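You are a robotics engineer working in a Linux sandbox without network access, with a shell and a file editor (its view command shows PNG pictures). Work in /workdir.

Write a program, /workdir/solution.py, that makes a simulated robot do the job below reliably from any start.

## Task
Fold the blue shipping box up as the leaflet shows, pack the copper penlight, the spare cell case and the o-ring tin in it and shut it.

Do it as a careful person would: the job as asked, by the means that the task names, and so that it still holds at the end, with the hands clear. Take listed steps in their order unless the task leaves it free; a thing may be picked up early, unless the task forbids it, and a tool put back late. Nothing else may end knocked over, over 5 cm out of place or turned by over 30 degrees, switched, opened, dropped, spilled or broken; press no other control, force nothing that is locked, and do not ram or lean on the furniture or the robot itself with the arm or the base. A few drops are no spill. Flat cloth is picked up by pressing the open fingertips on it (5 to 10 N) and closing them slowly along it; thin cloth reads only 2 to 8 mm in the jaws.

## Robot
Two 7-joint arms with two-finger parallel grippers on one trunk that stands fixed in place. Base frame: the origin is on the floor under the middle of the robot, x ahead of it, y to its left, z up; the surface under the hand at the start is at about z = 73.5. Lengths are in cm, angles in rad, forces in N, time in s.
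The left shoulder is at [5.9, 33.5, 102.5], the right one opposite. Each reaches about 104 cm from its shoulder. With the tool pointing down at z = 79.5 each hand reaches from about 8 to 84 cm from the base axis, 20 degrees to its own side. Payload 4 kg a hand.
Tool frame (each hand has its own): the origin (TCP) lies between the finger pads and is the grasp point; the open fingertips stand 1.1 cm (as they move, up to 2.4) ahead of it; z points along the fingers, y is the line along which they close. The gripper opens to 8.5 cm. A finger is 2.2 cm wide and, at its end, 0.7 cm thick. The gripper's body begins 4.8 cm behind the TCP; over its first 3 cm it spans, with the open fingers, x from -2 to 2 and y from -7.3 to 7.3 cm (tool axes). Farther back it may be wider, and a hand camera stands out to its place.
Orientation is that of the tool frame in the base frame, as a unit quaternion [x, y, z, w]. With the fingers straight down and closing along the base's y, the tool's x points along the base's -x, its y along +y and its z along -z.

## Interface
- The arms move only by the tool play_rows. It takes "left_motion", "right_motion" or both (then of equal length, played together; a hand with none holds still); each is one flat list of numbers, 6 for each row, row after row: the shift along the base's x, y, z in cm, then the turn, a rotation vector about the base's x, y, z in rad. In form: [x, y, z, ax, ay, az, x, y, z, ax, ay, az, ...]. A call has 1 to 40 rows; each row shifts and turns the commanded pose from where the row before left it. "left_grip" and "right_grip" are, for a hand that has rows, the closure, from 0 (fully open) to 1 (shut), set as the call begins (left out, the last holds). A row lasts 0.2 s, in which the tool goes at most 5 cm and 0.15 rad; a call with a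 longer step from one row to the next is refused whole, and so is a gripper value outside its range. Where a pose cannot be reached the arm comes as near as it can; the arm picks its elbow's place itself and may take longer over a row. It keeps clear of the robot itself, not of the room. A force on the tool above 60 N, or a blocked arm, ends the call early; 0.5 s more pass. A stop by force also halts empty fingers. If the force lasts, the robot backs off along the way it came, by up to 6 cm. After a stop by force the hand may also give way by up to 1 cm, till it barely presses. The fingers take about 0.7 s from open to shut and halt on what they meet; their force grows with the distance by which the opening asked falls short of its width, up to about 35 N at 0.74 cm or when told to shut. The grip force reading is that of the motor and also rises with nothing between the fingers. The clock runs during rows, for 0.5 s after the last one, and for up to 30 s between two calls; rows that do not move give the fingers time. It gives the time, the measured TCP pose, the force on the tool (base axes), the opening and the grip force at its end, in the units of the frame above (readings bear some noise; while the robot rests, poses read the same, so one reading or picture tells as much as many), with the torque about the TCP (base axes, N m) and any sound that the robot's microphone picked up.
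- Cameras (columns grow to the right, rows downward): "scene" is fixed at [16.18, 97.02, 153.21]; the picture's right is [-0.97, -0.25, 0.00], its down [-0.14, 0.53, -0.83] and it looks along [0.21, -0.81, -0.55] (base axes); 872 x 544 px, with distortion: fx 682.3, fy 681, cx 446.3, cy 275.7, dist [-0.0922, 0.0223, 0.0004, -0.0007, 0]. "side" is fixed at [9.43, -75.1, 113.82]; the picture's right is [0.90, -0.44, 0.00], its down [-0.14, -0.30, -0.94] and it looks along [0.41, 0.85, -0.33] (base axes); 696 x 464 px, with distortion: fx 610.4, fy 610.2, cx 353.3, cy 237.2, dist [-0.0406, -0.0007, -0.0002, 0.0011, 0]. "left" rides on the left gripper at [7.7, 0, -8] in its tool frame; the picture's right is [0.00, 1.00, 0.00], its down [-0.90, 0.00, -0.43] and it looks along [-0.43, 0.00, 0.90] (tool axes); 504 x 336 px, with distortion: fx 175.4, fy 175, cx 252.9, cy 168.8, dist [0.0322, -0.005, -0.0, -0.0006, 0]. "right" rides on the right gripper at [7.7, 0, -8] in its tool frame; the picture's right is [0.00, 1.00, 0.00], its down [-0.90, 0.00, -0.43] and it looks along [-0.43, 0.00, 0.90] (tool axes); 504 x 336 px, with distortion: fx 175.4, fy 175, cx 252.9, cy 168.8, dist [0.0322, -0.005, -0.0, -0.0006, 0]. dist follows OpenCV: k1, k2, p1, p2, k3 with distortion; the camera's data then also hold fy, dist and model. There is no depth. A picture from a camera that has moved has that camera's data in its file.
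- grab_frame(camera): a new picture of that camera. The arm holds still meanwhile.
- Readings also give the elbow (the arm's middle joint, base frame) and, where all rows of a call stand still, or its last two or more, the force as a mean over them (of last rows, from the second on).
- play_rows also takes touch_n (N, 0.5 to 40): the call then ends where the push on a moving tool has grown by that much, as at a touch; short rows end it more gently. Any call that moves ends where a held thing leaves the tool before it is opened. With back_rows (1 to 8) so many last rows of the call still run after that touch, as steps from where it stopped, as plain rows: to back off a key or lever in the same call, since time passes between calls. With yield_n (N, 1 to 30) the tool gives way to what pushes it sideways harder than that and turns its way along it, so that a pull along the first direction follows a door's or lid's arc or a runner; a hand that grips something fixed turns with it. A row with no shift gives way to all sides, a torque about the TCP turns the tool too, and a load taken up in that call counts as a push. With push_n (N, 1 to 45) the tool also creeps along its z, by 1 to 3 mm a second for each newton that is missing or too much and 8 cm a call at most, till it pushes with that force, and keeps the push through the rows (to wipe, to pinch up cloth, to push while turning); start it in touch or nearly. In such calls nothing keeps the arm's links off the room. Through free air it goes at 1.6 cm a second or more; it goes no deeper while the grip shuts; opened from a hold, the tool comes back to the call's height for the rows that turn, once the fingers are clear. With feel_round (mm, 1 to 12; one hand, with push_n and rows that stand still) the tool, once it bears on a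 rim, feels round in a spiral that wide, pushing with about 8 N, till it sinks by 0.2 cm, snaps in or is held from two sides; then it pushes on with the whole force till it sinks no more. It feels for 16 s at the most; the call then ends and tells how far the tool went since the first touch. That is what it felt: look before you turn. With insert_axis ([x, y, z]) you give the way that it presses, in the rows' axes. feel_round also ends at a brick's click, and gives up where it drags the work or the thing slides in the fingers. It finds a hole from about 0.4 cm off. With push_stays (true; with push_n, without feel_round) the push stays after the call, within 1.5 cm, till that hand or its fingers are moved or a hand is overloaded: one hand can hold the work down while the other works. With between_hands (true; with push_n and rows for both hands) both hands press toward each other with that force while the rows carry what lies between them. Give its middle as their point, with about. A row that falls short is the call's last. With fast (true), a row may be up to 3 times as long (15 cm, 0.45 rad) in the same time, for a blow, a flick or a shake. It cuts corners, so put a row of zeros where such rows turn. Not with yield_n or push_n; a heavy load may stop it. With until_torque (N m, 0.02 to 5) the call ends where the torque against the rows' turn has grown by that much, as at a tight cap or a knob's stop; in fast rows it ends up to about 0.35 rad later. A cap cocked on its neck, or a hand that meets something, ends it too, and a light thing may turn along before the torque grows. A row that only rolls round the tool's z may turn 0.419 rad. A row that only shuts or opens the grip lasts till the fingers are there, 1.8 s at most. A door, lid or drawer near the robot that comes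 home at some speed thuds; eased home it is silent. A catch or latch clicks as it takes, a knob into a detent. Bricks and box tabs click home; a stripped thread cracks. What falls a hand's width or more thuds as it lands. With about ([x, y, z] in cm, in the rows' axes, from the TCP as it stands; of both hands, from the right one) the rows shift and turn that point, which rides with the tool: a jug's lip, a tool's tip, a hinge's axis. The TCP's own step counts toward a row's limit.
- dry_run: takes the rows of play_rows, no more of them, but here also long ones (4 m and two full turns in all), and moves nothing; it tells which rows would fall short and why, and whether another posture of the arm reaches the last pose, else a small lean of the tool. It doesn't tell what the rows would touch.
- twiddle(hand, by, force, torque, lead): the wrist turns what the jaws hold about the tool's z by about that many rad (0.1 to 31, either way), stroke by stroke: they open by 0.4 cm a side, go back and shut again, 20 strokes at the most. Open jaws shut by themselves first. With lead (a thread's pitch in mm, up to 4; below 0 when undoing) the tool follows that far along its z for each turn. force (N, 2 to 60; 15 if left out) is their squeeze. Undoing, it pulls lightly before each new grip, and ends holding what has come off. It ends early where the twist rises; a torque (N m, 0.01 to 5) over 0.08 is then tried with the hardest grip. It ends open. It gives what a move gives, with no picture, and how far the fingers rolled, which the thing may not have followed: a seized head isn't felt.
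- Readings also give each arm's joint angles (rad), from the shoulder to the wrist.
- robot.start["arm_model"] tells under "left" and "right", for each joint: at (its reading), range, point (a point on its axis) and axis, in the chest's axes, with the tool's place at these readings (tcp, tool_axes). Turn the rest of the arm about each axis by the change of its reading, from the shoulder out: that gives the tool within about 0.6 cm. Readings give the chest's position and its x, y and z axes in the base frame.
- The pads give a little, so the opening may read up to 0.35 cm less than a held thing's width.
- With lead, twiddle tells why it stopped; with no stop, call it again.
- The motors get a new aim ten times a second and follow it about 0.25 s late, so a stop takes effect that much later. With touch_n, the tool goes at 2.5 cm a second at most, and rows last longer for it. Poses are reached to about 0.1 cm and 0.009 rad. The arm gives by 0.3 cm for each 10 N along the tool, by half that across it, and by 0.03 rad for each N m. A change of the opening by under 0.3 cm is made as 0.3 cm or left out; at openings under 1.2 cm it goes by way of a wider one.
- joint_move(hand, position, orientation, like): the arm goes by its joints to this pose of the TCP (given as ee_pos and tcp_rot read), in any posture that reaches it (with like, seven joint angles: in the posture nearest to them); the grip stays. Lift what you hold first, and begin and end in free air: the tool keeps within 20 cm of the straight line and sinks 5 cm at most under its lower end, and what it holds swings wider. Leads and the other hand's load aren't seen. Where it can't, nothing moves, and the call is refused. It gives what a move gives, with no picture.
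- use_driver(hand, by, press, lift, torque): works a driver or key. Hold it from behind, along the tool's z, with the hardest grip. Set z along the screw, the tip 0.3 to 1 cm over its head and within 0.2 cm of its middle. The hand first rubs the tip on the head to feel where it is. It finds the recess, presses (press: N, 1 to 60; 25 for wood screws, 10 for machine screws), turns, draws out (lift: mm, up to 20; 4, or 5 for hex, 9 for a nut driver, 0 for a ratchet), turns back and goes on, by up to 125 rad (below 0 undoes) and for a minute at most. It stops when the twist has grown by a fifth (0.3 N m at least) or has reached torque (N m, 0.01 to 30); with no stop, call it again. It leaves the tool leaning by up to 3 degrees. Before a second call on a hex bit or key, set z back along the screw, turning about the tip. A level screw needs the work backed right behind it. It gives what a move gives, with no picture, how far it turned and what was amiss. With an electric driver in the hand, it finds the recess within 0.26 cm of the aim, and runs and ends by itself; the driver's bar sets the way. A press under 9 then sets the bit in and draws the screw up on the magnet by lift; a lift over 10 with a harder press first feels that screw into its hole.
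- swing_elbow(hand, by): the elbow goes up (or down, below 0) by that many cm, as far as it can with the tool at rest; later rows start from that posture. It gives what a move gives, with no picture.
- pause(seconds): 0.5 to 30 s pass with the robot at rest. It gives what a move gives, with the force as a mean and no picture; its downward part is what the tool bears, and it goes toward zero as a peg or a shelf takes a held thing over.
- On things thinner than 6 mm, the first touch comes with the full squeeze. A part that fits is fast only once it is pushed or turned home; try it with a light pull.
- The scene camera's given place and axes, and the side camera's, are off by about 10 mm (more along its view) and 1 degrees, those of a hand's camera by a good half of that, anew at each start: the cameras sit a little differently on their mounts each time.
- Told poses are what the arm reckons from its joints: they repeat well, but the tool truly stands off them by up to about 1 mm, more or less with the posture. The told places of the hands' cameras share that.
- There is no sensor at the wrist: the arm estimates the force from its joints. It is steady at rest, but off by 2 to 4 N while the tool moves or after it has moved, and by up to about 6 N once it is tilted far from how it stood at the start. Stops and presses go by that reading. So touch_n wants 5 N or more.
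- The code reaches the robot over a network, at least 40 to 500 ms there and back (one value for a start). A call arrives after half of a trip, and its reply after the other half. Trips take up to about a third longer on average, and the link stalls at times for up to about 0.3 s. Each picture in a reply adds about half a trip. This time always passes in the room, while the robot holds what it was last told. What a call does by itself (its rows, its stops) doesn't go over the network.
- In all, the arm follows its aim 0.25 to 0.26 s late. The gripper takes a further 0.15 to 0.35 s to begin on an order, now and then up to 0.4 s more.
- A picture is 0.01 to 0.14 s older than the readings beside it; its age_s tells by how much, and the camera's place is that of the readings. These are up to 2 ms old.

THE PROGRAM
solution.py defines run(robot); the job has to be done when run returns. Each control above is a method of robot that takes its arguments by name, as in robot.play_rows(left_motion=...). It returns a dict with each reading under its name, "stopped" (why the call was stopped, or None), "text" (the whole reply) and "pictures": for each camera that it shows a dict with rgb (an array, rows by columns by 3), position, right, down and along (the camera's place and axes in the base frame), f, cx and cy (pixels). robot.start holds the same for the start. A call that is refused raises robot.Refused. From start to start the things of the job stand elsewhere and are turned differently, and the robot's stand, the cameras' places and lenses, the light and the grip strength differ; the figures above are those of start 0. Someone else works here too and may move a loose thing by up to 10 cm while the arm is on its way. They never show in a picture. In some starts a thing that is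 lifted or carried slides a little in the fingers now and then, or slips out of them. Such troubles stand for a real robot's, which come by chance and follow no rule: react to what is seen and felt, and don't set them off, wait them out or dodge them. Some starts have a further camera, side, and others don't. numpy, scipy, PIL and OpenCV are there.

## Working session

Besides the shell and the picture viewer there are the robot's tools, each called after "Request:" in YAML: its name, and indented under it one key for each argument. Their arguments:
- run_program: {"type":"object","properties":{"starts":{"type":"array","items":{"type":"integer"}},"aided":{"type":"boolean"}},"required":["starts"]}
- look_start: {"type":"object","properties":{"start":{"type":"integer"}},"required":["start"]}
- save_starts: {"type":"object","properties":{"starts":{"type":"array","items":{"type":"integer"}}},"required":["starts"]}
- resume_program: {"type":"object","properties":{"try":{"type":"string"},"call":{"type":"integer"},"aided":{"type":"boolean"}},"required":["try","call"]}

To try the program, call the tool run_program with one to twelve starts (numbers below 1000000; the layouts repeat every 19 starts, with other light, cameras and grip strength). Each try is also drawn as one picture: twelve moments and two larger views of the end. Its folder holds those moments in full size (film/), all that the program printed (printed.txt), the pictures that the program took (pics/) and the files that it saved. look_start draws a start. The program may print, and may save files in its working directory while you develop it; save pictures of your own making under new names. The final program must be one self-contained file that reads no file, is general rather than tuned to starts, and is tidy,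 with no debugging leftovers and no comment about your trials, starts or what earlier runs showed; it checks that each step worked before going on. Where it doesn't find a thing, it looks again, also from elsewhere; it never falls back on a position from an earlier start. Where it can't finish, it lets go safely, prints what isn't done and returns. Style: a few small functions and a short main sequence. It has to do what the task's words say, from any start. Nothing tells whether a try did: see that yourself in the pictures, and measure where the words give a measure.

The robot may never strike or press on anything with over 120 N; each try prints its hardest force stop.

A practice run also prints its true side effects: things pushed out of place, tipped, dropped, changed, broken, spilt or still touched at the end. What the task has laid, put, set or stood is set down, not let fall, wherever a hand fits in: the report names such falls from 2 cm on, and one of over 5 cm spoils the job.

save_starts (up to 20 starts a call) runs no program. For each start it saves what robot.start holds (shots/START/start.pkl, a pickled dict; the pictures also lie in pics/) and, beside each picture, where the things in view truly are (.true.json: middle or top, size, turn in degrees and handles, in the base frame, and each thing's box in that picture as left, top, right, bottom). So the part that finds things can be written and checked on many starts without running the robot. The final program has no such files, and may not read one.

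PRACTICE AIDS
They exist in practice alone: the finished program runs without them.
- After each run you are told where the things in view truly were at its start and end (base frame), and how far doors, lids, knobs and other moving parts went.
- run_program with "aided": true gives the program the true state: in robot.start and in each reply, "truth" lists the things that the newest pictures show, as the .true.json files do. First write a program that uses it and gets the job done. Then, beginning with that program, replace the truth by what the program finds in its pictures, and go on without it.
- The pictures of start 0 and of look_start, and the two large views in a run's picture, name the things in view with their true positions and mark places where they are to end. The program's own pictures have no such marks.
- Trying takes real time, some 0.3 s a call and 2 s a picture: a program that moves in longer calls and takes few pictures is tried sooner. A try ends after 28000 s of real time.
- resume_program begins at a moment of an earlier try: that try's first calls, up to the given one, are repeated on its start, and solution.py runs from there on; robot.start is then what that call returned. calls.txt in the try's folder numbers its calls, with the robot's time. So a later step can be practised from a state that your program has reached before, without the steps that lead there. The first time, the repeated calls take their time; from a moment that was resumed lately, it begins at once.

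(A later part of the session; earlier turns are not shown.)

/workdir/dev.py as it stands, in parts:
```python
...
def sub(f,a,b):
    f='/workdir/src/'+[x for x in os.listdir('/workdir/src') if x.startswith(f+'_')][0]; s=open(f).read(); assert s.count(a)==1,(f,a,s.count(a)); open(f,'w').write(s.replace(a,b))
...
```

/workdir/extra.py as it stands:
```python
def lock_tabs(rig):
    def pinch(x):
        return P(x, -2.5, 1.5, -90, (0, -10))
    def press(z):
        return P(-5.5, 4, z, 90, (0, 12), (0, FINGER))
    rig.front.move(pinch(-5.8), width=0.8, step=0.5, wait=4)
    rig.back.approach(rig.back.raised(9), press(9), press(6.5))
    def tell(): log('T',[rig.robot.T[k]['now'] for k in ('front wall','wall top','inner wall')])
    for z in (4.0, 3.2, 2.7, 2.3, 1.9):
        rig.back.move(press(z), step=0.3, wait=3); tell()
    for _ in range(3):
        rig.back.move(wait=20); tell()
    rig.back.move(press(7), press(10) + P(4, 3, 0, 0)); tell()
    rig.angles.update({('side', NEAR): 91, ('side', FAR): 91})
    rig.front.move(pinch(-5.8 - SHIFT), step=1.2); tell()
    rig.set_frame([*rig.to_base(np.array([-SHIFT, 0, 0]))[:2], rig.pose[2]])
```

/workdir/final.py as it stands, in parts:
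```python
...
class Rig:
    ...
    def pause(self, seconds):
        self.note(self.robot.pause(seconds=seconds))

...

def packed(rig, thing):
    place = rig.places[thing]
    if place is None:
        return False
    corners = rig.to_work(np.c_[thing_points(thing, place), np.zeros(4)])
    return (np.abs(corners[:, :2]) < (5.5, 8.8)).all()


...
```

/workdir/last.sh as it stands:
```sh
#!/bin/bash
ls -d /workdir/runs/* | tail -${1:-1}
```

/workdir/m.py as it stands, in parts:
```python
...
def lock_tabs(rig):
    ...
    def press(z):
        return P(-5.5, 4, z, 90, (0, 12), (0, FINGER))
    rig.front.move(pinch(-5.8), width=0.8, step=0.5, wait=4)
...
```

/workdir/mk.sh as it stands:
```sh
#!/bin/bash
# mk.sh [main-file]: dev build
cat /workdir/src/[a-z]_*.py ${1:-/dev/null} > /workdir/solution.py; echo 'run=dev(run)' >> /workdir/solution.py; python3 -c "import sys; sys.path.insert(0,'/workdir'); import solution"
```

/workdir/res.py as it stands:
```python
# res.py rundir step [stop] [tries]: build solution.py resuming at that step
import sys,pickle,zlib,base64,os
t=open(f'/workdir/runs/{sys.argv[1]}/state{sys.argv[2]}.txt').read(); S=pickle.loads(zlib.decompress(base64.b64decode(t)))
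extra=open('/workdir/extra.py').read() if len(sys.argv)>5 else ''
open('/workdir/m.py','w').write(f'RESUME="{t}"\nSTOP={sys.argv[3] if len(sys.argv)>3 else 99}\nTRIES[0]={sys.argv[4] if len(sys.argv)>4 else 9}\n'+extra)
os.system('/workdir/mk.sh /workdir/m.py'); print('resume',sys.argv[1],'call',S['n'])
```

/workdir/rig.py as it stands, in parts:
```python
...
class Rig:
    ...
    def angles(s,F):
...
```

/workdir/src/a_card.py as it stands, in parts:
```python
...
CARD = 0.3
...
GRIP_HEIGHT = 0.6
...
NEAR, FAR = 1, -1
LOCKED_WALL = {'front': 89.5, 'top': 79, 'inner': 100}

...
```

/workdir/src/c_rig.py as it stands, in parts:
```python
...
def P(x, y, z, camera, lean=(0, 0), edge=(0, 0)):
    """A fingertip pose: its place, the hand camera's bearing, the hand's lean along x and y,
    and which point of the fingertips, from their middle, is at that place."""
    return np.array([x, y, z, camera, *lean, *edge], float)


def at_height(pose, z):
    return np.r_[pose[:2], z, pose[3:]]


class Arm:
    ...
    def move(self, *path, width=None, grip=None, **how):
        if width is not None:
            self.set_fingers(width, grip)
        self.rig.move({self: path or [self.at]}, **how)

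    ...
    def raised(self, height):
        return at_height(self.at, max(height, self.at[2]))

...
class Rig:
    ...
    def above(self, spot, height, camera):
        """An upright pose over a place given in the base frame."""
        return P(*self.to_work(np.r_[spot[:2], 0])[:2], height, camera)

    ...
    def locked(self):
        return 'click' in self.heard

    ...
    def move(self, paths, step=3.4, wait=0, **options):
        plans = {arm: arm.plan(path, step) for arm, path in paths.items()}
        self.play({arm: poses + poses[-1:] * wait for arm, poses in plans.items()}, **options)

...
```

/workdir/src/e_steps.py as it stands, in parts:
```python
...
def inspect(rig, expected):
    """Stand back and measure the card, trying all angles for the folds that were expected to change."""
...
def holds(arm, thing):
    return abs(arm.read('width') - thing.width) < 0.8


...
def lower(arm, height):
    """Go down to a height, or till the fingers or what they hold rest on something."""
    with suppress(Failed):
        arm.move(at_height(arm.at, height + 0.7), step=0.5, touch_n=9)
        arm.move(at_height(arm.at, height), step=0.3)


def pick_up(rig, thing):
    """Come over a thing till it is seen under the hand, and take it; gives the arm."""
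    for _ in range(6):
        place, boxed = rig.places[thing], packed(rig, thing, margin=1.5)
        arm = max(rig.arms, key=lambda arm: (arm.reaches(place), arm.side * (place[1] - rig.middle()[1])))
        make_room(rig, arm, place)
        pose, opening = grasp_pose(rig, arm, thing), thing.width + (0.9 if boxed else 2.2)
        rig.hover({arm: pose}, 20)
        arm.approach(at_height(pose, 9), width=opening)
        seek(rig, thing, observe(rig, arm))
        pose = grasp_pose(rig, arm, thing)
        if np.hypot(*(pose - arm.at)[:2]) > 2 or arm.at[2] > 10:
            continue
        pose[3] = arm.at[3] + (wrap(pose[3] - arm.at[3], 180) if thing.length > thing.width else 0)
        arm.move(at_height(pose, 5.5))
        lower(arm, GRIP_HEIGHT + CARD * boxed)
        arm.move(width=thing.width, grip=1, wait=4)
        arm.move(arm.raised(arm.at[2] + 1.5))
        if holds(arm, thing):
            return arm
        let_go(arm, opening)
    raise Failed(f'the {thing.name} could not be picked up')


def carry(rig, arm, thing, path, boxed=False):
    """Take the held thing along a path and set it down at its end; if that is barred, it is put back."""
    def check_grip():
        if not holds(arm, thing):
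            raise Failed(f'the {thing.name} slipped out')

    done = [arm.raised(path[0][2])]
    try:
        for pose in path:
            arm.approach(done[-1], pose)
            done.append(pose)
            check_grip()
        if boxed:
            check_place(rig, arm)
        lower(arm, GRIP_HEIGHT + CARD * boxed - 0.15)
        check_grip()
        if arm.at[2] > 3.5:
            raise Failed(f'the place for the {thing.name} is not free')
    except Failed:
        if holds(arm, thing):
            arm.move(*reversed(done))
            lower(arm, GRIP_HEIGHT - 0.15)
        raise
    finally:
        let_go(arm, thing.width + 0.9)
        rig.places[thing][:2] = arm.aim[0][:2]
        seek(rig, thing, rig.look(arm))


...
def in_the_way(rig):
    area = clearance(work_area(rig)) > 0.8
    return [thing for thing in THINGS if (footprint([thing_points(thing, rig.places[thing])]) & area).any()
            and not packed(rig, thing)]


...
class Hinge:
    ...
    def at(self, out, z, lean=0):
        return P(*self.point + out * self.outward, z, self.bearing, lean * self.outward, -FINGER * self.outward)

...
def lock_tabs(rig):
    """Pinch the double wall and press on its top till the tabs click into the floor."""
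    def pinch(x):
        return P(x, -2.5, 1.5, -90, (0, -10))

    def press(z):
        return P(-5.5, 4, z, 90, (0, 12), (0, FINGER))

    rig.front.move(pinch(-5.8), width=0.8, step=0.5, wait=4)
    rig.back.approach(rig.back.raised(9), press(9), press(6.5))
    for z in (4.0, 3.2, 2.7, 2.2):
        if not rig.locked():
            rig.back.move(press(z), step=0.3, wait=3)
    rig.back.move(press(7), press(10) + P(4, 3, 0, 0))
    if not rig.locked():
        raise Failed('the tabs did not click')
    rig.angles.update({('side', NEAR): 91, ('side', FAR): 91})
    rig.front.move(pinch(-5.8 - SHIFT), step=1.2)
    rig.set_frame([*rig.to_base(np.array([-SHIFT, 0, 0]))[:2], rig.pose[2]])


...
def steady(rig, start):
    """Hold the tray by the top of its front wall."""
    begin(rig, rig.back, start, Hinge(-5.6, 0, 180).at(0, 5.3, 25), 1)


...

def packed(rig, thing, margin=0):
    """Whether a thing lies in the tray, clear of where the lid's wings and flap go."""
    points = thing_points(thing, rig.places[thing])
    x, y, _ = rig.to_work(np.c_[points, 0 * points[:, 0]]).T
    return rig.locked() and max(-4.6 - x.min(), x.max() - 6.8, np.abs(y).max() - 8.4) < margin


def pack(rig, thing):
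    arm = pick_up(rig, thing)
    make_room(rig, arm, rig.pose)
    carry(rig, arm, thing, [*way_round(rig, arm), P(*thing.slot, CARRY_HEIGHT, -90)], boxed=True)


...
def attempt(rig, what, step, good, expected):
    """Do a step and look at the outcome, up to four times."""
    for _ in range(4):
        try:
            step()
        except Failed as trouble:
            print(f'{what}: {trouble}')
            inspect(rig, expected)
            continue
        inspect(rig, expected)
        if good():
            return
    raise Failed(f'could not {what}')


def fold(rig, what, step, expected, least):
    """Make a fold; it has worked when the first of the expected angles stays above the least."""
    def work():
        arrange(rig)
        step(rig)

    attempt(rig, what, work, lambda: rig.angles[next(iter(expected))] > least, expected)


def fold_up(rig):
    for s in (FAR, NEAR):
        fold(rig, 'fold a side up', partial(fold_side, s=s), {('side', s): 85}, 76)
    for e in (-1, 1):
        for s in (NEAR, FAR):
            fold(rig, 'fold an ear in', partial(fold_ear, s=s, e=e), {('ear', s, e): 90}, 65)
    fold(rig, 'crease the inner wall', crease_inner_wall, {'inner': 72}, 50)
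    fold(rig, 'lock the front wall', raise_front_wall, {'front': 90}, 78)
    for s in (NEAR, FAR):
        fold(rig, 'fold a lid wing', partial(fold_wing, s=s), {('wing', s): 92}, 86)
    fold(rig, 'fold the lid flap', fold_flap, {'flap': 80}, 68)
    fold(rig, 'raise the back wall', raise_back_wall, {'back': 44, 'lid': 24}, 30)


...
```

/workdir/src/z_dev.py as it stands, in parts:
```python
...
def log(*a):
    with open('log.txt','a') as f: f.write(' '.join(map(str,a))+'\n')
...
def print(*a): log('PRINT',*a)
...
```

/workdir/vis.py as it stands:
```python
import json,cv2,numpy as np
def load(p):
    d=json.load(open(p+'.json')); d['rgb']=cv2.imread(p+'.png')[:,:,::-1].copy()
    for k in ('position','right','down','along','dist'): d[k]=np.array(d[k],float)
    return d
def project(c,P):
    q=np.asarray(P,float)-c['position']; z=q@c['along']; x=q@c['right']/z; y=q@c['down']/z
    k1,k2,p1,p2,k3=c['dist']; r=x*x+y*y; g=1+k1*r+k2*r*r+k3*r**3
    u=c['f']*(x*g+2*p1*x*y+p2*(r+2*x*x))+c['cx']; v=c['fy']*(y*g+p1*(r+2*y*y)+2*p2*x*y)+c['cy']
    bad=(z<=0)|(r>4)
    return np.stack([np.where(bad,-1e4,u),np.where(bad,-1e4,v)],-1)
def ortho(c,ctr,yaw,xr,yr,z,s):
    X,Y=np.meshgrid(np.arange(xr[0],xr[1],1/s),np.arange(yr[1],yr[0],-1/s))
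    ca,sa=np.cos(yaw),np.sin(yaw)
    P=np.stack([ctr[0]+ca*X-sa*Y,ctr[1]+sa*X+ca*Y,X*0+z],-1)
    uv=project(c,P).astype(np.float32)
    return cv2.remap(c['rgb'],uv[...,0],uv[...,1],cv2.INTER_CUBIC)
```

Request:
resume_program:
  try: "061_start47"
  call: 165
  aided: true

```text
start 47: the program ran to its end; ended at 476 s after 32 calls; force stops 1, the hardest at 60 N; side effects: none; picture: runs/062_start47/film.png
truly, at the start (base frame, cm): blue shipping box middle [48.8, 2.3, 73.6], turned -72.0 degrees; copper penlight middle [53.4, 26.4, 74.5], turned -86.0 degrees; blue shipping box inside top [49.0, 2.3, 73.8], turned -72.0 degrees; spare cell case middle [64.1, -13.1, 74.4], turned 112.0 degrees; o-ring tin middle [50.8, -17.8, 74.4], turned 174.0 degrees; blue shipping box left back ear middle [53.4, 15.8, 73.6], turned to 0.0 degrees (shut 90.0, open 0.0); blue shipping box left side middle [45.3, 13.3, 73.6], turned to 0.0 degrees (shut 90.0, open 0.0); blue shipping box right side middle [52.3, -8.8, 73.6], turned to 0.0 degrees (shut 90.0, open 0.0); blue shipping box right front ear middle [44.0, -11.4, 73.6], turned to -0.0 degrees (shut 90.0, open 0.0); blue shipping box left lid wing middle [61.7, 17.4, 73.6], turned to 0.0 degrees (shut 90.0, open 0.0); pack cell middle [47.6, 40.8, 77.1], turned -90.0 degrees; pack cell middle [43.4, 40.8, 77.1], turned -90.0 degrees; blue shipping box right back ear middle [60.4, -6.1, 73.6], turned to 0.0 degrees (shut 90.0, open 0.0); ribbed parts rest middle [55.0, -31.5, 74.1], turned -90.0 degrees; blue shipping box left front ear middle [36.9, 10.6, 73.6], turned to -0.0 degrees (shut 90.0, open 0.0); yellow fuse middle [60.5, 39.5, 75.6], turned -90.0 degrees
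truly, at the end (base frame, cm): blue shipping box middle [47.9, -1.9, 73.7], turned 0.0 degrees; copper penlight middle [69.9, 26.4, 74.5], turned -130.0 degrees; blue shipping box inside top [47.9, -1.7, 73.8], turned 0.0 degrees; spare cell case middle [70.3, -18.5, 74.4], turned 127.0 degrees; o-ring tin middle [60.4, -21.2, 74.4], turned -140.0 degrees; blue shipping box wall top middle [47.9, -7.7, 78.4], turned to 93.7 degrees (shut 90.0, open 0.0); blue shipping box inner wall middle [47.9, -7.4, 76.0], turned to 85.5 degrees (shut 90.0, open 0.0); blue shipping box front wall middle [47.9, -8.1, 76.1], turned to 89.4 degrees (shut 90.0, open 0.0); blue shipping box left front ear middle [41.7, -7.8, 76.1], turned to 89.6 degrees (shut 90.0, open 0.0); blue shipping box right front ear middle [54.1, -7.7, 76.1], turned to 89.6 degrees (shut 90.0, open 0.0); blue shipping box left side middle [38.7, -1.9, 76.1], turned to 89.8 degrees (shut 90.0, open 0.0); blue shipping box lid flap middle [47.7, 22.3, 73.7], turned to 0.0 degrees (shut 90.0, open 0.0); blue shipping box right side middle [57.0, -1.8, 76.1], turned to 89.8 degrees (shut 90.0, open 0.0); blue shipping box left back ear middle [41.4, 4.1, 76.1], turned to 85.6 degrees (shut 90.0, open 0.0); blue shipping box right back ear middle [54.3, 4.2, 76.1], turned to 85.5 degrees (shut 90.0, open 0.0); blue shipping box lid middle [47.8, 14.7, 73.7], turned to 0.0 degrees (shut 90.0, open 0.0)
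truly, parts that move: blue shipping box left back ear turns from 90 (shut) to 0 (open) degrees: 0 at the start, -9.2 to 157.6 on the way, 85.6 at the end; blue shipping box left side turns from 90 (shut) to 0 (open) degrees: 0 at the start, 0 to 138.9 on the way, 89.8 at the end; blue shipping box right side turns from 90 (shut) to 0 (open) degrees: 0 at the start, 0 to 142.5 on the way, 89.8 at the end; blue shipping box right front ear turns from 90 (shut) to 0 (open) degrees: -0 at the start, -17.9 to 159 on the way, 89.6 at the end; blue shipping box left lid wing turns from 90 (shut) to 0 (open) degrees: 0 at the start, 0 to 0.5 on the way, 0.5 at the end; blue shipping box right back ear turns from 90 (shut) to 0 (open) degrees: 0 at the start, -17.9 to 157.6 on the way, 85.5 at the end; blue shipping box left front ear turns from 90 (shut) to 0 (open) degrees: -0 at the start, -9.2 to 158.4 on the way, 89.6 at the end; blue shipping box front wall turns from 90 (shut) to 0 (open) degrees: -0 at the start, -0.1 to 92.5 on the way, 89.4 at the end
```

```bash
cd /workdir; grep 'lock_tabs\|^T\|PRINT\|END' $(./last.sh)/log.txt | cut -c1-170
```

```text
[186] 453s lock_tabs (oth 8,4,35) f:-5.72,-2.67,2.20 F -1,1,12 w1.4 e19 | box -0.2,-0.0 1 TOP=40 IW=128
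[187] 456s lock_tabs b:-5.60,3.93,6.38 F 0,1,-0 w0.0 e8 (oth -3,1,11) | box -0.1,-0.1 -0 TOP=51 IW=124
[188] 460s lock_tabs b:-5.59,4.02,5.24 F 6,6,22 w0.0 e8 (oth -3,-1,7) | box -0.1,-0.1 -0 tilt1 TOP=63 IW=117
T [90.4, 62.7, 117.0]
[189] 462s lock_tabs b:-5.52,3.95,4.92 F 9,7,32 w0.0 e8 !! heard: click, click | box -0.1,-0.1 1 tilt2 TOP=81 IW=99
T [89.6, 81.2, 99.2]
[190] 463s lock_tabs b:-5.57,3.93,4.88 F 10,7,39 w0.0 e8 | TOP=84 IW=97
T [89.5, 83.9, 96.6]
[191] 465s lock_tabs b:-5.59,3.91,4.79 F 12,9,44 w0.0 e8 | TOP=91 IW=90
T [89.5, 91.1, 89.5]
[192] 466s lock_tabs b:-5.36,3.73,4.34 F 3,0,2 w0.0 e8 !! stopped: stopped in row 4 (left hand): the force on the tool passed its limit at 60 N (the readings are from aft
PRINT lock the front wall: stopped in row 4 (left hand): the force on the tool passed its limit at 60 N (the readings are from after the stop); the commanded pose is now 
END no more tries
```

```bash
cd /workdir && sed -i 's/P(-5.5, 4, z, 90/P(-5.7, 4, z, 90/; s/for z in (4.0, 3.2, 2.7, 2.3, 1.9):/for z in (4.0, 3.2, 2.7):/; s/for _ in range(3):/for _ in range(7):/; s/wait=20/wait=7/' extra.py && python3 res.py 061_start47 8 8 1 x
```

```text
resume 061_start47 call 165
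```

Request:
resume_program:
  try: "061_start47"
  call: 165
  aided: true

```text
start 47: the program ran to its end; ended at 488 s after 38 calls; force stops 0; side effects: none; picture: runs/063_start47/film.png
truly, at the start (base frame, cm): blue shipping box middle [48.8, 2.3, 73.6], turned -72.0 degrees; copper penlight middle [53.4, 26.4, 74.5], turned -86.0 degrees; blue shipping box inside top [49.0, 2.3, 73.8], turned -72.0 degrees; spare cell case middle [64.1, -13.1, 74.4], turned 112.0 degrees; o-ring tin middle [50.8, -17.8, 74.4], turned 174.0 degrees; blue shipping box left back ear middle [53.4, 15.8, 73.6], turned to 0.0 degrees (shut 90.0, open 0.0); blue shipping box left side middle [45.3, 13.3, 73.6], turned to 0.0 degrees (shut 90.0, open 0.0); blue shipping box right side middle [52.3, -8.8, 73.6], turned to 0.0 degrees (shut 90.0, open 0.0); blue shipping box right front ear middle [44.0, -11.4, 73.6], turned to -0.0 degrees (shut 90.0, open 0.0); blue shipping box left lid wing middle [61.7, 17.4, 73.6], turned to 0.0 degrees (shut 90.0, open 0.0); pack cell middle [47.6, 40.8, 77.1], turned -90.0 degrees; pack cell middle [43.4, 40.8, 77.1], turned -90.0 degrees; blue shipping box right back ear middle [60.4, -6.1, 73.6], turned to 0.0 degrees (shut 90.0, open 0.0); ribbed parts rest middle [55.0, -31.5, 74.1], turned -90.0 degrees; blue shipping box left front ear middle [36.9, 10.6, 73.6], turned to -0.0 degrees (shut 90.0, open 0.0); yellow fuse middle [60.5, 39.5, 75.6], turned -90.0 degrees
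truly, at the end (base frame, cm): blue shipping box middle [47.5, -6.1, 73.7], turned 0.0 degrees; copper penlight middle [69.9, 26.4, 74.5], turned -130.0 degrees; blue shipping box inside top [47.5, -5.9, 73.8], turned 0.0 degrees; spare cell case middle [70.3, -18.5, 74.4], turned 127.0 degrees; o-ring tin middle [60.4, -21.2, 74.4], turned -140.0 degrees; blue shipping box wall top middle [47.5, -11.9, 78.5], turned to 89.4 degrees (shut 90.0, open 0.0); blue shipping box inner wall middle [47.5, -11.5, 76.1], turned to 89.7 degrees (shut 90.0, open 0.0); blue shipping box front wall middle [47.5, -12.3, 76.1], turned to 89.4 degrees (shut 90.0, open 0.0); blue shipping box right front ear middle [53.8, -12.0, 76.1], turned to 89.6 degrees (shut 90.0, open 0.0); blue shipping box left front ear middle [41.2, -11.9, 76.1], turned to 89.6 degrees (shut 90.0, open 0.0); blue shipping box lid flap middle [47.7, 18.2, 73.7], turned to -0.0 degrees (shut 90.0, open 0.0); blue shipping box right side middle [56.7, -6.1, 76.1], turned to 89.3 degrees (shut 90.0, open 0.0); blue shipping box left side middle [38.4, -6.0, 76.1], turned to 89.3 degrees (shut 90.0, open 0.0); blue shipping box right back ear middle [54.1, -0.1, 76.1], turned to 85.6 degrees (shut 90.0, open 0.0); blue shipping box lid middle [47.6, 10.6, 73.7], turned to 0.0 degrees (shut 90.0, open 0.0); blue shipping box left back ear middle [41.1, 0.0, 76.1], turned to 85.8 degrees (shut 90.0, open 0.0)
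truly, parts that move: blue shipping box left back ear turns from 90 (shut) to 0 (open) degrees: 0 at the start, 0 to 85.9 on the way, 85.8 at the end; blue shipping box left side turns from 90 (shut) to 0 (open) degrees: 0 at the start, 0 to 89.3 on the way, 89.3 at the end; blue shipping box right side turns from 90 (shut) to 0 (open) degrees: 0 at the start, 0 to 89.3 on the way, 89.3 at the end; blue shipping box right front ear turns from 90 (shut) to 0 (open) degrees: -0 at the start, -0 to 103.6 on the way, 89.6 at the end; blue shipping box left lid wing turns from 90 (shut) to 0 (open) degrees: 0 at the start, 0 to 0.5 on the way, 0.5 at the end; blue shipping box right back ear turns from 90 (shut) to 0 (open) degrees: 0 at the start, 0 to 85.7 on the way, 85.6 at the end; blue shipping box left front ear turns from 90 (shut) to 0 (open) degrees: -0 at the start, -0 to 103.2 on the way, 89.6 at the end; blue shipping box inner wall turns from 90 (shut) to 0 (open) degrees: 67.1 at the start, 67.1 to 130.3 on the way, 89.7 at the end
```

```bash
cd /workdir; grep 'lock_tabs\|^T\|PRINT\|END' $(./last.sh)/log.txt | cut -c1-130; grep -h 'heard: click' runs/05[89]*/log.txt runs/06[01]*/log.txt | cut -c1-140
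```

```text
[185] 455s lock_tabs (oth 8,2,34) f:-6.00,-2.67,2.05 F -3,-2,12 w1.1 e19 | TOP=54 IW=122
[186] 457s lock_tabs b:-5.80,3.90,6.42 F 2,1,1 w0.0 e8 (oth -3,-1,12) | TOP=58
[187] 460s lock_tabs b:-5.65,3.96,5.19 F 7,5,22 w0.0 e8 (oth -4,-2,11) | box -0.2,-0.0 1 tilt1 TOP=65 IW=115
T [90.3, 64.7, 115.1]
[188] 462s lock_tabs b:-5.63,3.92,4.96 F 10,9,32 w0.0 e8 (oth -4,-2,7) !! heard: click, click | TOP=80 IW=100 nS=89 fS=89
T [89.6, 80.4, 100.0]
[189] 464s lock_tabs b:-5.68,3.90,4.91 F 12,11,40 w0.0 e8 (oth -5,-3,7) | box -0.3,-0.2 1 tilt2 IW=98
T [89.6, 82.3, 98.1]
[190] 466s lock_tabs b:-5.68,3.87,4.92 F 11,10,39 w0.0 e8 (oth -4,-3,6) | TOP=84 IW=96
T [89.5, 84.4, 96.1]
[191] 468s lock_tabs b:-5.69,3.84,4.89 F 11,10,39 w0.0 e8 | box -0.3,-0.2 1 tilt1
T [89.5, 86.1, 94.4]
[192] 470s lock_tabs b:-5.70,3.82,4.88 F 10,10,38 w0.0 e8 | TOP=88 IW=93
T [89.5, 87.6, 92.9]
[193] 472s lock_tabs b:-5.73,3.80,4.81 F 10,9,38 w0.0 e8 | box -0.3,-0.2 2 tilt1
T [89.5, 89.1, 91.5]
[194] 474s lock_tabs b:-5.75,3.79,4.79 F 10,9,37 w0.0 e8 | TOP=90 IW=90
T [89.5, 90.3, 90.3]
[195] 477s lock_tabs b:-5.75,3.77,4.78 F 9,9,37 w0.0 e8 | 
T [89.5, 90.7, 89.8]
[196] 479s lock_tabs b:-5.76,3.75,4.77 F 10,9,36 w0.0 e8 | 
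T [89.5, 91.0, 89.5]
[197] 480s lock_tabs b:-1.61,6.95,9.93 F 2,1,1 w0.0 e8 | box 0.0,0.1 1
T [89.5, 91.1, 89.5]
[198] 482s lock_tabs f:-10.73,-2.50,1.61 F 2,0,3 w1.0 e19 | box -4.9,0.1 1
T [89.5, 91.0, 89.5]
END stop
[162] 408s lock_tabs b:-5.58,3.89,4.88 F 9,3,37 w0.0 e7 !! heard: click, click | TOP=82 IW=98
[161] 442s lock_tabs b:-5.65,3.98,4.87 F 11,6,38 w0.0 e6 !! heard: click, click | box -0.1,-0.0 -0 tilt3 TOP=81 IW=99
[159] 423s lock_tabs b:-5.65,3.91,4.84 F 11,6,37 w0.0 e6 !! heard: click, click | 
[158] 416s lock_tabs b:-5.53,3.91,4.93 F 8,4,33 w0.0 e5 !! heard: click, click | box -0.0,-0.1 0 tilt3 TOP=80 IW=100
[176] 465s lock_tabs b:-5.69,3.95,4.94 F 11,6,35 w0.0 e5 !! heard: click, click | box -0.1,-0.1 0 tilt3 TOP=80 IW=100
[163] 426s lock_tabs b:-5.56,3.93,4.94 F 9,8,32 w0.0 e6 !! heard: click, click | box -0.1,-0.1 0 tilt2 TOP=81 IW=100
[178] 438s lock_tabs (oth -7,0,5) b:-5.56,3.82,4.93 F 10,5,29 w0.0 e6 !! heard: click, click | box -0.2,-0.1 -0 tilt2 TOP=82 IW=99
[163] 430s lock_tabs b:-5.54,3.88,4.91 F 11,6,31 w0.0 e6 (oth -5,-1,6) !! heard: click, click | box -0.2,-0.1 -1 tilt2 TOP=80 IW=100
[167] 425s lock_tabs b:-5.61,3.92,4.87 F 8,5,28 w0.0 e6 (oth -8,1,5) !! heard: click, click | box -0.3,0.0 -1 tilt2 TOP=80 IW=100
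[190] 463s lock_tabs b:-5.71,3.91,5.04 F 9,8,41 w0.0 e8 !! heard: click, click | box 0.1,-0.2 1 tilt3 TOP=81 IW=99
[165] 434s lock_tabs b:-5.49,3.95,4.92 F 9,7,32 w0.0 e9 !! heard: click, click | TOP=81 IW=100
[179] 452s lock_tabs b:-5.63,3.86,4.91 F 9,5,36 w0.0 e6 !! heard: click, click | TOP=81 IW=100
[148] 393s lock_tabs b:-5.71,3.92,5.05 F 9,5,35 w0.0 e8 (oth -5,-2,7) !! heard: click, click | box -0.0,-0.1 -1 tilt2 TOP=81 IW=100
[191] 463s lock_tabs b:-5.55,3.91,4.92 F 9,6,36 w0.0 e5 !! heard: click, click | box -0.2,-0.1 0 tilt2 TOP=81 IW=99
[165] 449s lock_tabs b:-5.63,3.91,4.94 F 10,7,39 w0.0 e6 !! heard: click, click | TOP=81 IW=100
```

```bash
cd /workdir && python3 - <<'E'
from dev import *
sub('e','return P(-5.5, 4, z, 90','return P(-5.7, 4, z, 90')
sub('e','''    for z in (4.0, 3.2, 2.7, 2.2):
        if not rig.locked():
            rig.back.move(press(z), step=0.3, wait=3)
''','''    rig.back.move(press(4), step=0.3, wait=3)
    for z in (2.6, 2.2):
        if not rig.locked():
            rig.back.move(press(z), step=0.09, wait=85)
''')
sub('e','"""Pinch the double wall and press on its top till the tabs click into the floor."""','"""Pinch the double wall and bear on its top, so that the tabs click into the floor and sink home."""')
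sub('a',"LOCKED_WALL = {'front': 89.5, 'top': 79, 'inner': 100}","LOCKED_WALL = {'front': 89.5, 'top': 89.5, 'inner': 89.5}")
sub('e','''    """Go down to a height, or till the fingers or what they hold rest on something."""
    with suppress(Failed):
        arm.move(at_height(arm.at, height + 0.7), step=0.5, touch_n=9)
        arm.move(at_height(arm.at, height), step=0.3)
''','''    """Go down to a height, or till the fingers or what they hold rest on something; gives the way left."""
    with suppress(Failed):
        arm.move(at_height(arm.at, height + 0.7), step=0.5, touch_n=9)
        arm.move(at_height(arm.at, height), step=0.3)
    return arm.at[2] - height
''')
sub('e','''        lower(arm, GRIP_HEIGHT + CARD * boxed)
        arm.move(width=thing.width, grip=1, wait=4)
        arm.move(arm.raised(arm.at[2] + 1.5))
        if holds(arm, thing):
            return arm
''','''        if lower(arm, GRIP_HEIGHT + CARD * boxed) < 0.6 + 2 * boxed:
            arm.move(width=thing.width, grip=1, wait=4)
            arm.move(arm.raised(arm.at[2] + 1.5))
            if holds(arm, thing):
                return arm
''')
sub('e','''        lower(arm, GRIP_HEIGHT + CARD * boxed - 0.15)
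        check_grip()
        if arm.at[2] > 3.5:
''','''        gap = lower(arm, GRIP_HEIGHT + CARD * boxed - 0.15)
        check_grip()
        if gap > 1.6:
''')
sub('e','''            print(f'{what}: {trouble}')
            inspect(rig, expected)
            continue
''','''            print(f'{what}: {trouble}')
''')
sub('e','''def fold(rig, what, step, expected, least):
    """Make a fold; it has worked when the first of the expected angles stays above the least."""
''','''def fold(rig, what, step, expected, least=None):
    """Make a fold; it has worked when the first expected angle stays above the least, or else when tabs have clicked."""
''')
sub('e',"lambda: rig.angles[next(iter(expected))] > least, expected)","lambda: rig.angles[next(iter(expected))] > least if least else rig.locked(), expected)")
sub('e',"{'front': 90}, 78)","{'front': 90})")
sub('e','''def packed(rig, thing, margin=0):
''','''def in_tray(rig, thing, margin=0):
''')
sub('e','''def pack(rig, thing):
''','''def packed(rig, thing):
    return in_tray(rig, thing) and np.hypot(*rig.above(rig.places[thing], 0, 0)[:2] - thing.slot) < 2.3


def pack(rig, thing):
''')
sub('e','packed(rig, thing, margin=1.5)','in_tray(rig, thing, margin=1.5)')
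sub('e','            and not packed(rig, thing)]','            and not in_tray(rig, thing, margin=1.5)]')
E
grep -h -A9 '== step 1[26]' runs/061_start{47,50,53}/log.txt | grep 'begin f:.*' | cut -c1-120; grep -A26 '== step 16' runs/061_start47/log.txt | cut -c1-150
```

```text
[237] 564s begin f:-5.49,-0.09,5.29 F -4,-1,23 w0.0 e23 | 
[316] 715s begin f:-4.95,-0.05,25.96 F 2,-1,1 w5.8 e9 | 
[320] 720s begin f:-5.51,-0.05,5.15 F -2,-1,18 w0.0 e22 | 
[226] 556s begin f:-5.56,-0.11,5.27 F -3,-0,24 w0.0 e21 | 
[307] 721s begin f:-4.93,0.44,25.97 F -1,-1,-1 w5.8 e5 | 
[311] 727s begin f:-5.56,-0.00,5.17 F -4,-1,21 w0.0 e20 | 
[212] 561s begin f:-5.47,-0.11,5.30 F -6,2,26 w0.0 e24 | 
[308] 777s begin f:-4.98,-0.64,25.98 F -2,2,-1 w5.8 e8 | 
[312] 784s begin f:-5.59,-0.06,5.18 F -2,1,19 w0.0 e22 | 
== step 16 call 314 shut the lid
[315] 709s begin b:24.89,0.25,25.97 F 1,1,-1 w3.2 e9 | 
[316] 715s begin f:-4.95,-0.05,25.96 F 2,-1,1 w5.8 e9 | 
[317] 717s begin b:21.01,-0.01,12.08 F 2,1,-0 w0.0 e26 f:-5.64,0.01,12.05 F 0,-2,1 w0.0 e21 | 
[318] 0s observe look l | 
[319] 719s begin b:21.01,0.01,11.06 F 1,1,1 w0.0 e26 f:-5.64,0.02,6.49 F 1,-1,1 w0.0 e22 | 
[320] 720s begin f:-5.51,-0.05,5.15 F -2,-1,18 w0.0 e22 | 
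[321] 722s shut b:17.25,0.00,9.29 F 3,1,0 w0.0 e26 (oth -2,-1,18) | box 0.2,0.0 -0
[322] 727s shut b:-2.21,-0.01,9.44 F 2,1,3 w0.0 e14 (oth -2,-1,18) | TOP=79 BW=90 LID=62 fEb=90
[323] 730s shut f:-4.43,-0.07,6.30 F -2,-1,2 w0.0 e25 | FLAP=110
[324] 731s shut b:-2.61,-0.11,8.49 F 4,0,2 w0.0 e14 | LID=68 FLAP=113
[325] 732s shut f:-4.86,-0.05,6.16 F -1,-1,2 w0.0 e25 | FLAP=104
[326] 733s shut b:-3.08,-0.04,7.31 F 5,1,4 w0.0 e14 | LID=78
[327] 734s shut f:-8.99,-0.07,6.26 F 0,-1,0 w0.0 e26 | FLAP=98
[328] 743s shut b:-3.61,-0.11,5.31 F 5,5,16 w0.0 e14 | LID=93 FLAP=88
[329] 752s shut b:-3.64,-0.13,5.31 F 5,5,16 w0.0 e14 | 
[330] 752s shut b:-3.65,-0.14,5.31 F 5,4,16 w0.0 e14 | 
[331] 757s shut b:-3.64,-0.06,6.63 F 1,2,-0 w0.0 e14 | BW=87
[332] 761s stand_back b:24.78,0.18,20.11 F 1,1,0 w0.0 e6 f:-5.24,-0.16,19.95 F -0,-1,1 w0.0 e10 | 
[333] 765s inspect b:24.79,0.13,19.96 F 1,2,-0 w0.0 e11 | 
[334] 771s inspect f:-5.24,-0.15,19.93 F 1,-1,2 w0.0 e10 | 
[335] 772s inspect b:24.87,0.16,26.01 F -0,1,-0 w0.0 e10 f:-5.12,-0.19,26.06 F 0,-1,2 w0.0 e9 | 
[336] 0s observe look l | 
[337] 0s observe look r | 
   fit 47.66,-6.75,89.09 95,92,84,83,91,87,92,87,70,86,93 met 0.90
   err 0.15,0.06 -0.1 FLAP 78/86 BW 86/87 LID 93/94
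```

```bash
cd /workdir && python3 - <<'E'
from dev import *
sub('e','.at(0, 5.3, 25), 1)','.at(0, 5.2, 25), 1)')
E
cat > m.py <<'E'
TRIES[0]=3
_run=run
def run(robot):
    _run(robot)
    for _ in range(4):
        log('LATER',[robot.T[k]['now'] for k in ('wall top','back wall','lid')])
        robot.pause(seconds=30); robot.grab_frame(camera='left'); robot.grab_frame(camera='right')
E
./mk.sh m.py
```

```text
(no output)
```

Request:
run_program:
  starts: [45,54,55,56]
  aided: true

```text
start 45: the program ran to its end; ended at 941 s after 349 calls; force stops 0; side effects: none; picture: runs/064_start45/film.png
truly, at the start (base frame, cm): blue shipping box middle [44.4, -1.7, 73.6], turned -91.0 degrees; copper penlight middle [54.6, 16.9, 74.5], turned 6.0 degrees; blue shipping box inside top [44.5, -1.7, 73.8], turned -91.0 degrees; spare cell case middle [58.6, -24.8, 74.4], turned -50.0 degrees; o-ring tin middle [32.0, -28.5, 74.4], turned -46.0 degrees; blue shipping box right side middle [44.1, -13.3, 73.6], turned to 0.0 degrees (shut 90.0, open 0.0); blue shipping box right back ear middle [52.6, -13.4, 73.6], turned to 0.0 degrees (shut 90.0, open 0.0); ribbed parts rest middle [45.0, -41.5, 74.1], turned -90.0 degrees; burnt board middle [55.5, -41.5, 74.9], turned -90.0 degrees; blue shipping box left side middle [44.6, 9.9, 73.6], turned to 0.0 degrees (shut 90.0, open 0.0); blue shipping box left back ear middle [53.1, 9.7, 73.6], turned to 0.0 degrees (shut 90.0, open 0.0); blue shipping box left front ear middle [35.9, 10.0, 73.6], turned to -0.0 degrees (shut 90.0, open 0.0); blue shipping box right front ear middle [35.4, -13.1, 73.6], turned to -0.0 degrees (shut 90.0, open 0.0); lamp thumb nut middle [46.5, -55.0, 82.3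], turned -90.0 degrees; blue shipping box right lid wing middle [61.0, -12.5, 73.6], turned to 0.0 degrees (shut 90.0, open 0.0); blue shipping box back wall middle [52.9, -1.9, 73.6], turned to -0.0 degrees (shut 90.0, open 0.0)
truly, at the end (base frame, cm): blue shipping box middle [43.6, 4.2, 73.6], turned -179.0 degrees; copper penlight middle [41.5, 0.3, 74.8], turned 92.0 degrees; blue shipping box inside top [43.6, 4.0, 73.8], turned -179.0 degrees; spare cell case middle [40.2, 5.4, 74.7], turned -90.0 degrees; o-ring tin middle [48.7, 4.5, 74.7], turned -78.0 degrees; blue shipping box wall top middle [43.5, 10.1, 78.4], turned to 92.3 degrees (shut 90.0, open 0.0); blue shipping box lid middle [43.6, 3.5, 78.4], turned to 93.4 degrees (shut 90.0, open 0.0); blue shipping box lid flap middle [43.5, 9.2, 76.3], turned to 86.2 degrees (shut 90.0, open 0.0); blue shipping box inner wall middle [43.5, 9.7, 76.1], turned to 86.9 degrees (shut 90.0, open 0.0); blue shipping box front wall middle [43.5, 10.4, 76.1], turned to 89.4 degrees (shut 90.0, open 0.0); blue shipping box right front ear middle [37.3, 10.0, 76.1], turned to 89.6 degrees (shut 90.0, open 0.0); blue shipping box left front ear middle [49.7, 10.1, 76.0], turned to 89.6 degrees (shut 90.0, open 0.0); blue shipping box right lid wing middle [34.9, 3.6, 76.6], turned to 89.8 degrees (shut 90.0, open 0.0); blue shipping box left lid wing middle [52.3, 3.8, 76.6], turned to 89.9 degrees (shut 90.0, open 0.0); blue shipping box right side middle [34.4, 4.1, 76.1], turned to 90.0 degrees (shut 90.0, open 0.0); blue shipping box left side middle [52.7, 4.3, 76.1], turned to 90.2 degrees (shut 90.0, open 0.0)
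truly, parts that move: blue shipping box right side turns from 90 (shut) to 0 (open) degrees: 0 at the start, 0 to 142.4 on the way, 90 at the end; blue shipping box right back ear turns from 90 (shut) to 0 (open) degrees: 0 at the start, -17.6 to 156 on the way, 86 at the end; blue shipping box left side turns from 90 (shut) to 0 (open) degrees: 0 at the start, 0 to 143.5 on the way, 90.2 at the end; blue shipping box left back ear turns from 90 (shut) to 0 (open) degrees: 0 at the start, -20.7 to 159 on the way, 86.7 at the end; blue shipping box left front ear turns from 90 (shut) to 0 (open) degrees: -0 at the start, -20.8 to 157.1 on the way, 89.6 at the end; blue shipping box right front ear turns from 90 (shut) to 0 (open) degrees: -0 at the start, -17.6 to 159.1 on the way, 89.6 at the end; blue shipping box right lid wing turns from 90 (shut) to 0 (open) degrees: 0 at the start, 0 to 158.9 on the way, 89.8 at the end; blue shipping box back wall turns from 90 (shut) to 0 (open) degrees: -0 at the start, -1.1 to 90.6 on the way, 87.4 at the end

start 54: the program ran to its end; ended at 891 s after 329 calls; force stops 0; side effects: none; picture: runs/064_start54/film.png
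truly, at the start (base frame, cm): blue shipping box middle [46.3, -13.0, 73.6], turned -88.0 degrees; copper penlight middle [58.1, 13.2, 74.5], turned 47.0 degrees; blue shipping box inside top [46.5, -13.0, 73.8], turned -88.0 degrees; spare cell case middle [56.7, -32.1, 74.4], turned 148.0 degrees; o-ring tin middle [28.9, -30.0, 74.4], turned 0.0 degrees; blue shipping box left back ear middle [54.5, -1.2, 73.6], turned to 0.0 degrees (shut 90.0, open 0.0); yellow fuse middle [50.5, 24.5, 75.6], turned -90.0 degrees; blue shipping box left side middle [45.9, -1.4, 73.6], turned to 0.0 degrees (shut 90.0, open 0.0); blue shipping box left lid wing middle [62.9, -2.0, 73.6], turned to 0.0 degrees (shut 90.0, open 0.0); fuse stand middle [50.5, 24.5, 74.2], turned -90.0 degrees; pack cell middle [37.6, 25.8, 77.1], turned -90.0 degrees; blue shipping box left front ear middle [37.2, -1.7, 73.6], turned to -0.0 degrees (shut 90.0, open 0.0); spacer sleeve middle [46.0, 31.5, 75.8], turned -90.0 degrees; blue shipping box back wall middle [54.9, -12.7, 73.6], turned to -0.0 degrees (shut 90.0, open 0.0); blue shipping box right front ear middle [38.0, -24.8, 73.6], turned to -0.0 degrees (shut 90.0, open 0.0); blue shipping box right side middle [46.7, -24.5, 73.6], turned to 0.0 degrees (shut 90.0, open 0.0)
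truly, at the end (base frame, cm): blue shipping box middle [43.3, -21.7, 73.6], turned -2.0 degrees; copper penlight middle [41.7, -17.5, 74.8], turned 85.0 degrees; blue shipping box inside top [43.3, -21.6, 73.8], turned -2.0 degrees; spare cell case middle [40.1, -22.8, 74.7], turned 88.0 degrees; o-ring tin middle [48.3, -22.3, 74.7], turned 28.0 degrees; blue shipping box wall top middle [43.2, -27.6, 78.5], turned to 78.5 degrees (shut 90.0, open 0.0); blue shipping box lid middle [43.4, -21.0, 78.4], turned to 93.4 degrees (shut 90.0, open 0.0); blue shipping box lid flap middle [43.2, -26.8, 76.3], turned to 86.2 degrees (shut 90.0, open 0.0); blue shipping box inner wall middle [43.2, -27.2, 76.2], turned to 100.5 degrees (shut 90.0, open 0.0); blue shipping box front wall middle [43.2, -27.9, 76.1], turned to 89.5 degrees (shut 90.0, open 0.0); blue shipping box right front ear middle [49.4, -27.8, 76.1], turned to 89.6 degrees (shut 90.0, open 0.0); blue shipping box left front ear middle [36.9, -27.4, 76.1], turned to 89.6 degrees (shut 90.0, open 0.0); blue shipping box right lid wing middle [52.0, -21.5, 76.6], turned to 90.4 degrees (shut 90.0, open 0.0); blue shipping box left lid wing middle [34.7, -21.0, 76.6], turned to 89.7 degrees (shut 90.0, open 0.0); blue shipping box right side middle [52.5, -22.0, 76.1], turned to 89.6 degrees (shut 90.0, open 0.0); blue shipping box left side middle [34.2, -21.5, 76.1], turned to 89.6 degrees (shut 90.0, open 0.0)
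truly, parts that move: blue shipping box left back ear turns from 90 (shut) to 0 (open) degrees: 0 at the start, -21.1 to 158.9 on the way, 86.4 at the end; blue shipping box left side turns from 90 (shut) to 0 (open) degrees: 0 at the start, 0 to 143.7 on the way, 89.6 at the end; blue shipping box left lid wing turns from 90 (shut) to 0 (open) degrees: 0 at the start, 0 to 159 on the way, 89.7 at the end; blue shipping box left front ear turns from 90 (shut) to 0 (open) degrees: -0 at the start, -21.2 to 158.8 on the way, 89.6 at the end; blue shipping box back wall turns from 90 (shut) to 0 (open) degrees: -0 at the start, -1.1 to 90.6 on the way, 87.4 at the end; blue shipping box right front ear turns from 90 (shut) to 0 (open) degrees: -0 at the start, -19.9 to 159.1 on the way, 89.6 at the end; blue shipping box right side turns from 90 (shut) to 0 (open) degrees: 0 at the start, 0 to 143.2 on the way, 89.6 at the end; blue shipping box front wall turns from 90 (shut) to 0 (open) degrees: -0 at the start, -0.1 to 91.3 on the way, 89.5 at the end

start 55: the program ran to its end; ended at 1053 s after 409 calls; force stops 0; side effects: none; picture: runs/064_start55/film.png
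truly, at the start (base frame, cm): blue shipping box middle [39.6, -3.8, 73.6], turned -68.0 degrees; copper penlight middle [54.3, 19.6, 74.5], turned 146.0 degrees; blue shipping box inside top [39.7, -3.8, 73.8], turned -68.0 degrees; spare cell case middle [55.6, -20.8, 74.4], turned -2.0 degrees; o-ring tin middle [44.6, -24.3, 74.4], turned 58.0 degrees; blue shipping box left lid wing middle [51.4, 12.1, 73.6], turned to 0.0 degrees (shut 90.0, open 0.0); lamp thumb nut middle [46.5, -50.0, 82.3], turned -90.0 degrees; blue shipping box left back ear middle [43.2, 10.0, 73.6], turned to 0.0 degrees (shut 90.0, open 0.0); blue shipping box lid middle [55.0, 2.3, 73.6], turned to -0.0 degrees (shut 90.0, open 0.0); blue shipping box lid flap middle [62.1, 5.1, 73.6], turned to 0.0 degrees (shut 90.0, open 0.0); burnt board middle [55.5, -36.5, 74.9], turned -90.0 degrees; ribbed parts rest middle [45.0, -36.5, 74.1], turned -90.0 degrees; blue shipping box back wall middle [47.6, -0.7, 73.6], turned to -0.0 degrees (shut 90.0, open 0.0); front frame middle [46.5, -55.0, 81.1], turned -90.0 degrees; cover pane middle [46.5, -55.0, 80.4], turned -90.0 degrees; reflector block middle [46.5, -55.0, 79.2], turned -90.0 degrees
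truly, at the end (base frame, cm): blue shipping box middle [42.7, -14.3, 73.6], turned -9.0 degrees; copper penlight middle [41.8, -10.2, 74.8], turned 76.0 degrees; blue shipping box inside top [42.7, -14.2, 73.8], turned -9.0 degrees; spare cell case middle [39.3, -15.0, 74.7], turned -99.0 degrees; o-ring tin middle [47.4, -15.3, 74.7], turned -25.0 degrees; blue shipping box wall top middle [41.8, -20.1, 78.5], turned to 80.1 degrees (shut 90.0, open 0.0); blue shipping box lid middle [42.8, -13.6, 78.4], turned to 93.5 degrees (shut 90.0, open 0.0); blue shipping box lid flap middle [41.9, -19.3, 76.3], turned to 86.2 degrees (shut 90.0, open 0.0); blue shipping box inner wall middle [41.9, -19.7, 76.2], turned to 98.9 degrees (shut 90.0, open 0.0); blue shipping box front wall middle [41.7, -20.4, 76.1], turned to 89.5 degrees (shut 90.0, open 0.0); blue shipping box right front ear middle [48.0, -21.1, 76.1], turned to 89.6 degrees (shut 90.0, open 0.0); blue shipping box right lid wing middle [51.3, -15.2, 76.6], turned to 91.1 degrees (shut 90.0, open 0.0); blue shipping box right side middle [51.8, -15.8, 76.1], turned to 89.6 degrees (shut 90.0, open 0.0); blue shipping box left front ear middle [35.6, -19.1, 76.1], turned to 89.6 degrees (shut 90.0, open 0.0); blue shipping box left lid wing middle [34.2, -12.5, 76.6], turned to 89.6 degrees (shut 90.0, open 0.0); blue shipping box back wall middle [43.7, -8.1, 76.1], turned to 87.4 degrees (shut 90.0, open 0.0)
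truly, parts that move: blue shipping box left lid wing turns from 90 (shut) to 0 (open) degrees: 0 at the start, 0 to 159.1 on the way, 89.6 at the end; blue shipping box left back ear turns from 90 (shut) to 0 (open) degrees: 0 at the start, -14.7 to 158.3 on the way, 86.3 at the end; blue shipping box lid turns from 90 (shut) to 0 (open) degrees: -0 at the start, -13.9 to 93.5 on the way, 93.5 at the end; blue shipping box lid flap turns from 90 (shut) to 0 (open) degrees: 0 at the start, 0 to 141.5 on the way, 86.2 at the end; blue shipping box back wall turns from 90 (shut) to 0 (open) degrees: -0 at the start, -0.8 to 90.6 on the way, 87.4 at the end; blue shipping box left side turns from 90 (shut) to 0 (open) degrees: 0 at the start, 0 to 141.6 on the way, 88.8 at the end; blue shipping box right front ear turns from 90 (shut) to 0 (open) degrees: -0 at the start, -21.9 to 156.9 on the way, 89.6 at the end; blue shipping box right side turns from 90 (shut) to 0 (open) degrees: 0 at the start, 0 to 143.9 on the way, 89.6 at the end

start 56: the program ran to its end; ended at 874 s after 317 calls; force stops 0; side effects: none; picture: runs/064_start56/film.png
truly, at the start (base frame, cm): blue shipping box middle [39.3, 0.1, 73.6], turned -63.0 degrees; copper penlight middle [61.5, 28.0, 74.5], turned -140.0 degrees; blue shipping box inside top [39.5, 0.2, 73.8], turned -63.0 degrees; spare cell case middle [44.8, -17.4, 74.4], turned -114.0 degrees; o-ring tin middle [63.5, -16.2, 74.4], turned 56.0 degrees; lamp thumb nut middle [46.5, -45.0, 82.3], turned -90.0 degrees; burnt board middle [55.5, -31.5, 74.9], turned -90.0 degrees; ribbed parts rest middle [45.0, -31.5, 74.1], turned -90.0 degrees; blue shipping box right side middle [44.6,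 -10.2, 73.6], turned to 0.0 degrees (shut 90.0, open 0.0); blue shipping box right front ear middle [36.7, -14.1, 73.6], turned to -0.0 degrees (shut 90.0, open 0.0); front frame middle [46.5, -50.0, 81.1], turned -90.0 degrees; cover pane middle [46.5, -50.0, 80.4], turned -90.0 degrees; blue shipping box right back ear middle [52.2, -6.3, 73.6], turned to 0.0 degrees (shut 90.0, open 0.0); blue shipping box left back ear middle [41.8, 14.3, 73.6], turned to 0.0 degrees (shut 90.0, open 0.0); reflector block middle [46.5, -50.0, 79.2], turned -90.0 degrees; blue shipping box left lid wing middle [49.7, 17.1, 73.6], turned to 0.0 degrees (shut 90.0, open 0.0)
truly, at the end (base frame, cm): blue shipping box middle [43.4, -6.7, 73.6], turned -1.0 degrees; copper penlight middle [41.8, -2.8, 74.8], turned -98.0 degrees; blue shipping box inside top [43.4, -6.5, 73.8], turned -1.0 degrees; spare cell case middle [40.2, -7.9, 74.7], turned -91.0 degrees; o-ring tin middle [48.4, -7.1, 74.7], turned -5.0 degrees; blue shipping box wall top middle [43.3, -12.5, 78.5], turned to 87.5 degrees (shut 90.0, open 0.0); blue shipping box lid middle [43.4, -6.0, 78.5], turned to 92.5 degrees (shut 90.0, open 0.0); blue shipping box lid flap middle [43.3, -11.7, 76.5], turned to 87.1 degrees (shut 90.0, open 0.0); blue shipping box inner wall middle [43.3, -12.1, 76.1], turned to 91.7 degrees (shut 90.0, open 0.0); blue shipping box front wall middle [43.3, -12.9, 76.1], turned to 89.4 degrees (shut 90.0, open 0.0); blue shipping box right front ear middle [49.6, -12.6, 76.1], turned to 89.6 degrees (shut 90.0, open 0.0); blue shipping box left front ear middle [37.1, -12.4, 76.0], turned to 89.6 degrees (shut 90.0, open 0.0); blue shipping box right lid wing middle [52.1, -6.4,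 76.7], turned to 90.5 degrees (shut 90.0, open 0.0); blue shipping box left lid wing middle [34.7, -6.1, 76.7], turned to 90.3 degrees (shut 90.0, open 0.0); blue shipping box right side middle [52.6, -6.9, 76.1], turned to 89.6 degrees (shut 90.0, open 0.0); blue shipping box left side middle [34.3, -6.5, 76.1], turned to 90.2 degrees (shut 90.0, open 0.0)
truly, parts that move: blue shipping box right side turns from 90 (shut) to 0 (open) degrees: 0 at the start, 0 to 143 on the way, 89.6 at the end; blue shipping box right front ear turns from 90 (shut) to 0 (open) degrees: -0 at the start, -19.3 to 159.5 on the way, 89.6 at the end; blue shipping box right back ear turns from 90 (shut) to 0 (open) degrees: 0 at the start, -19.2 to 158.2 on the way, 90 at the end; blue shipping box left back ear turns from 90 (shut) to 0 (open) degrees: 0 at the start, -21.6 to 158.5 on the way, 86.6 at the end; blue shipping box left lid wing turns from 90 (shut) to 0 (open) degrees: 0 at the start, 0 to 160 on the way, 90.3 at the end; blue shipping box left side turns from 90 (shut) to 0 (open) degrees: 0 at the start, 0 to 143.8 on the way, 90.2 at the end; blue shipping box back wall turns from 90 (shut) to 0 (open) degrees: -0 at the start, -1.1 to 90.6 on the way, 87.3 at the end; blue shipping box left front ear turns from 90 (shut) to 0 (open) degrees: -0 at the start, -21.6 to 159 on the way, 89.6 at the end
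```

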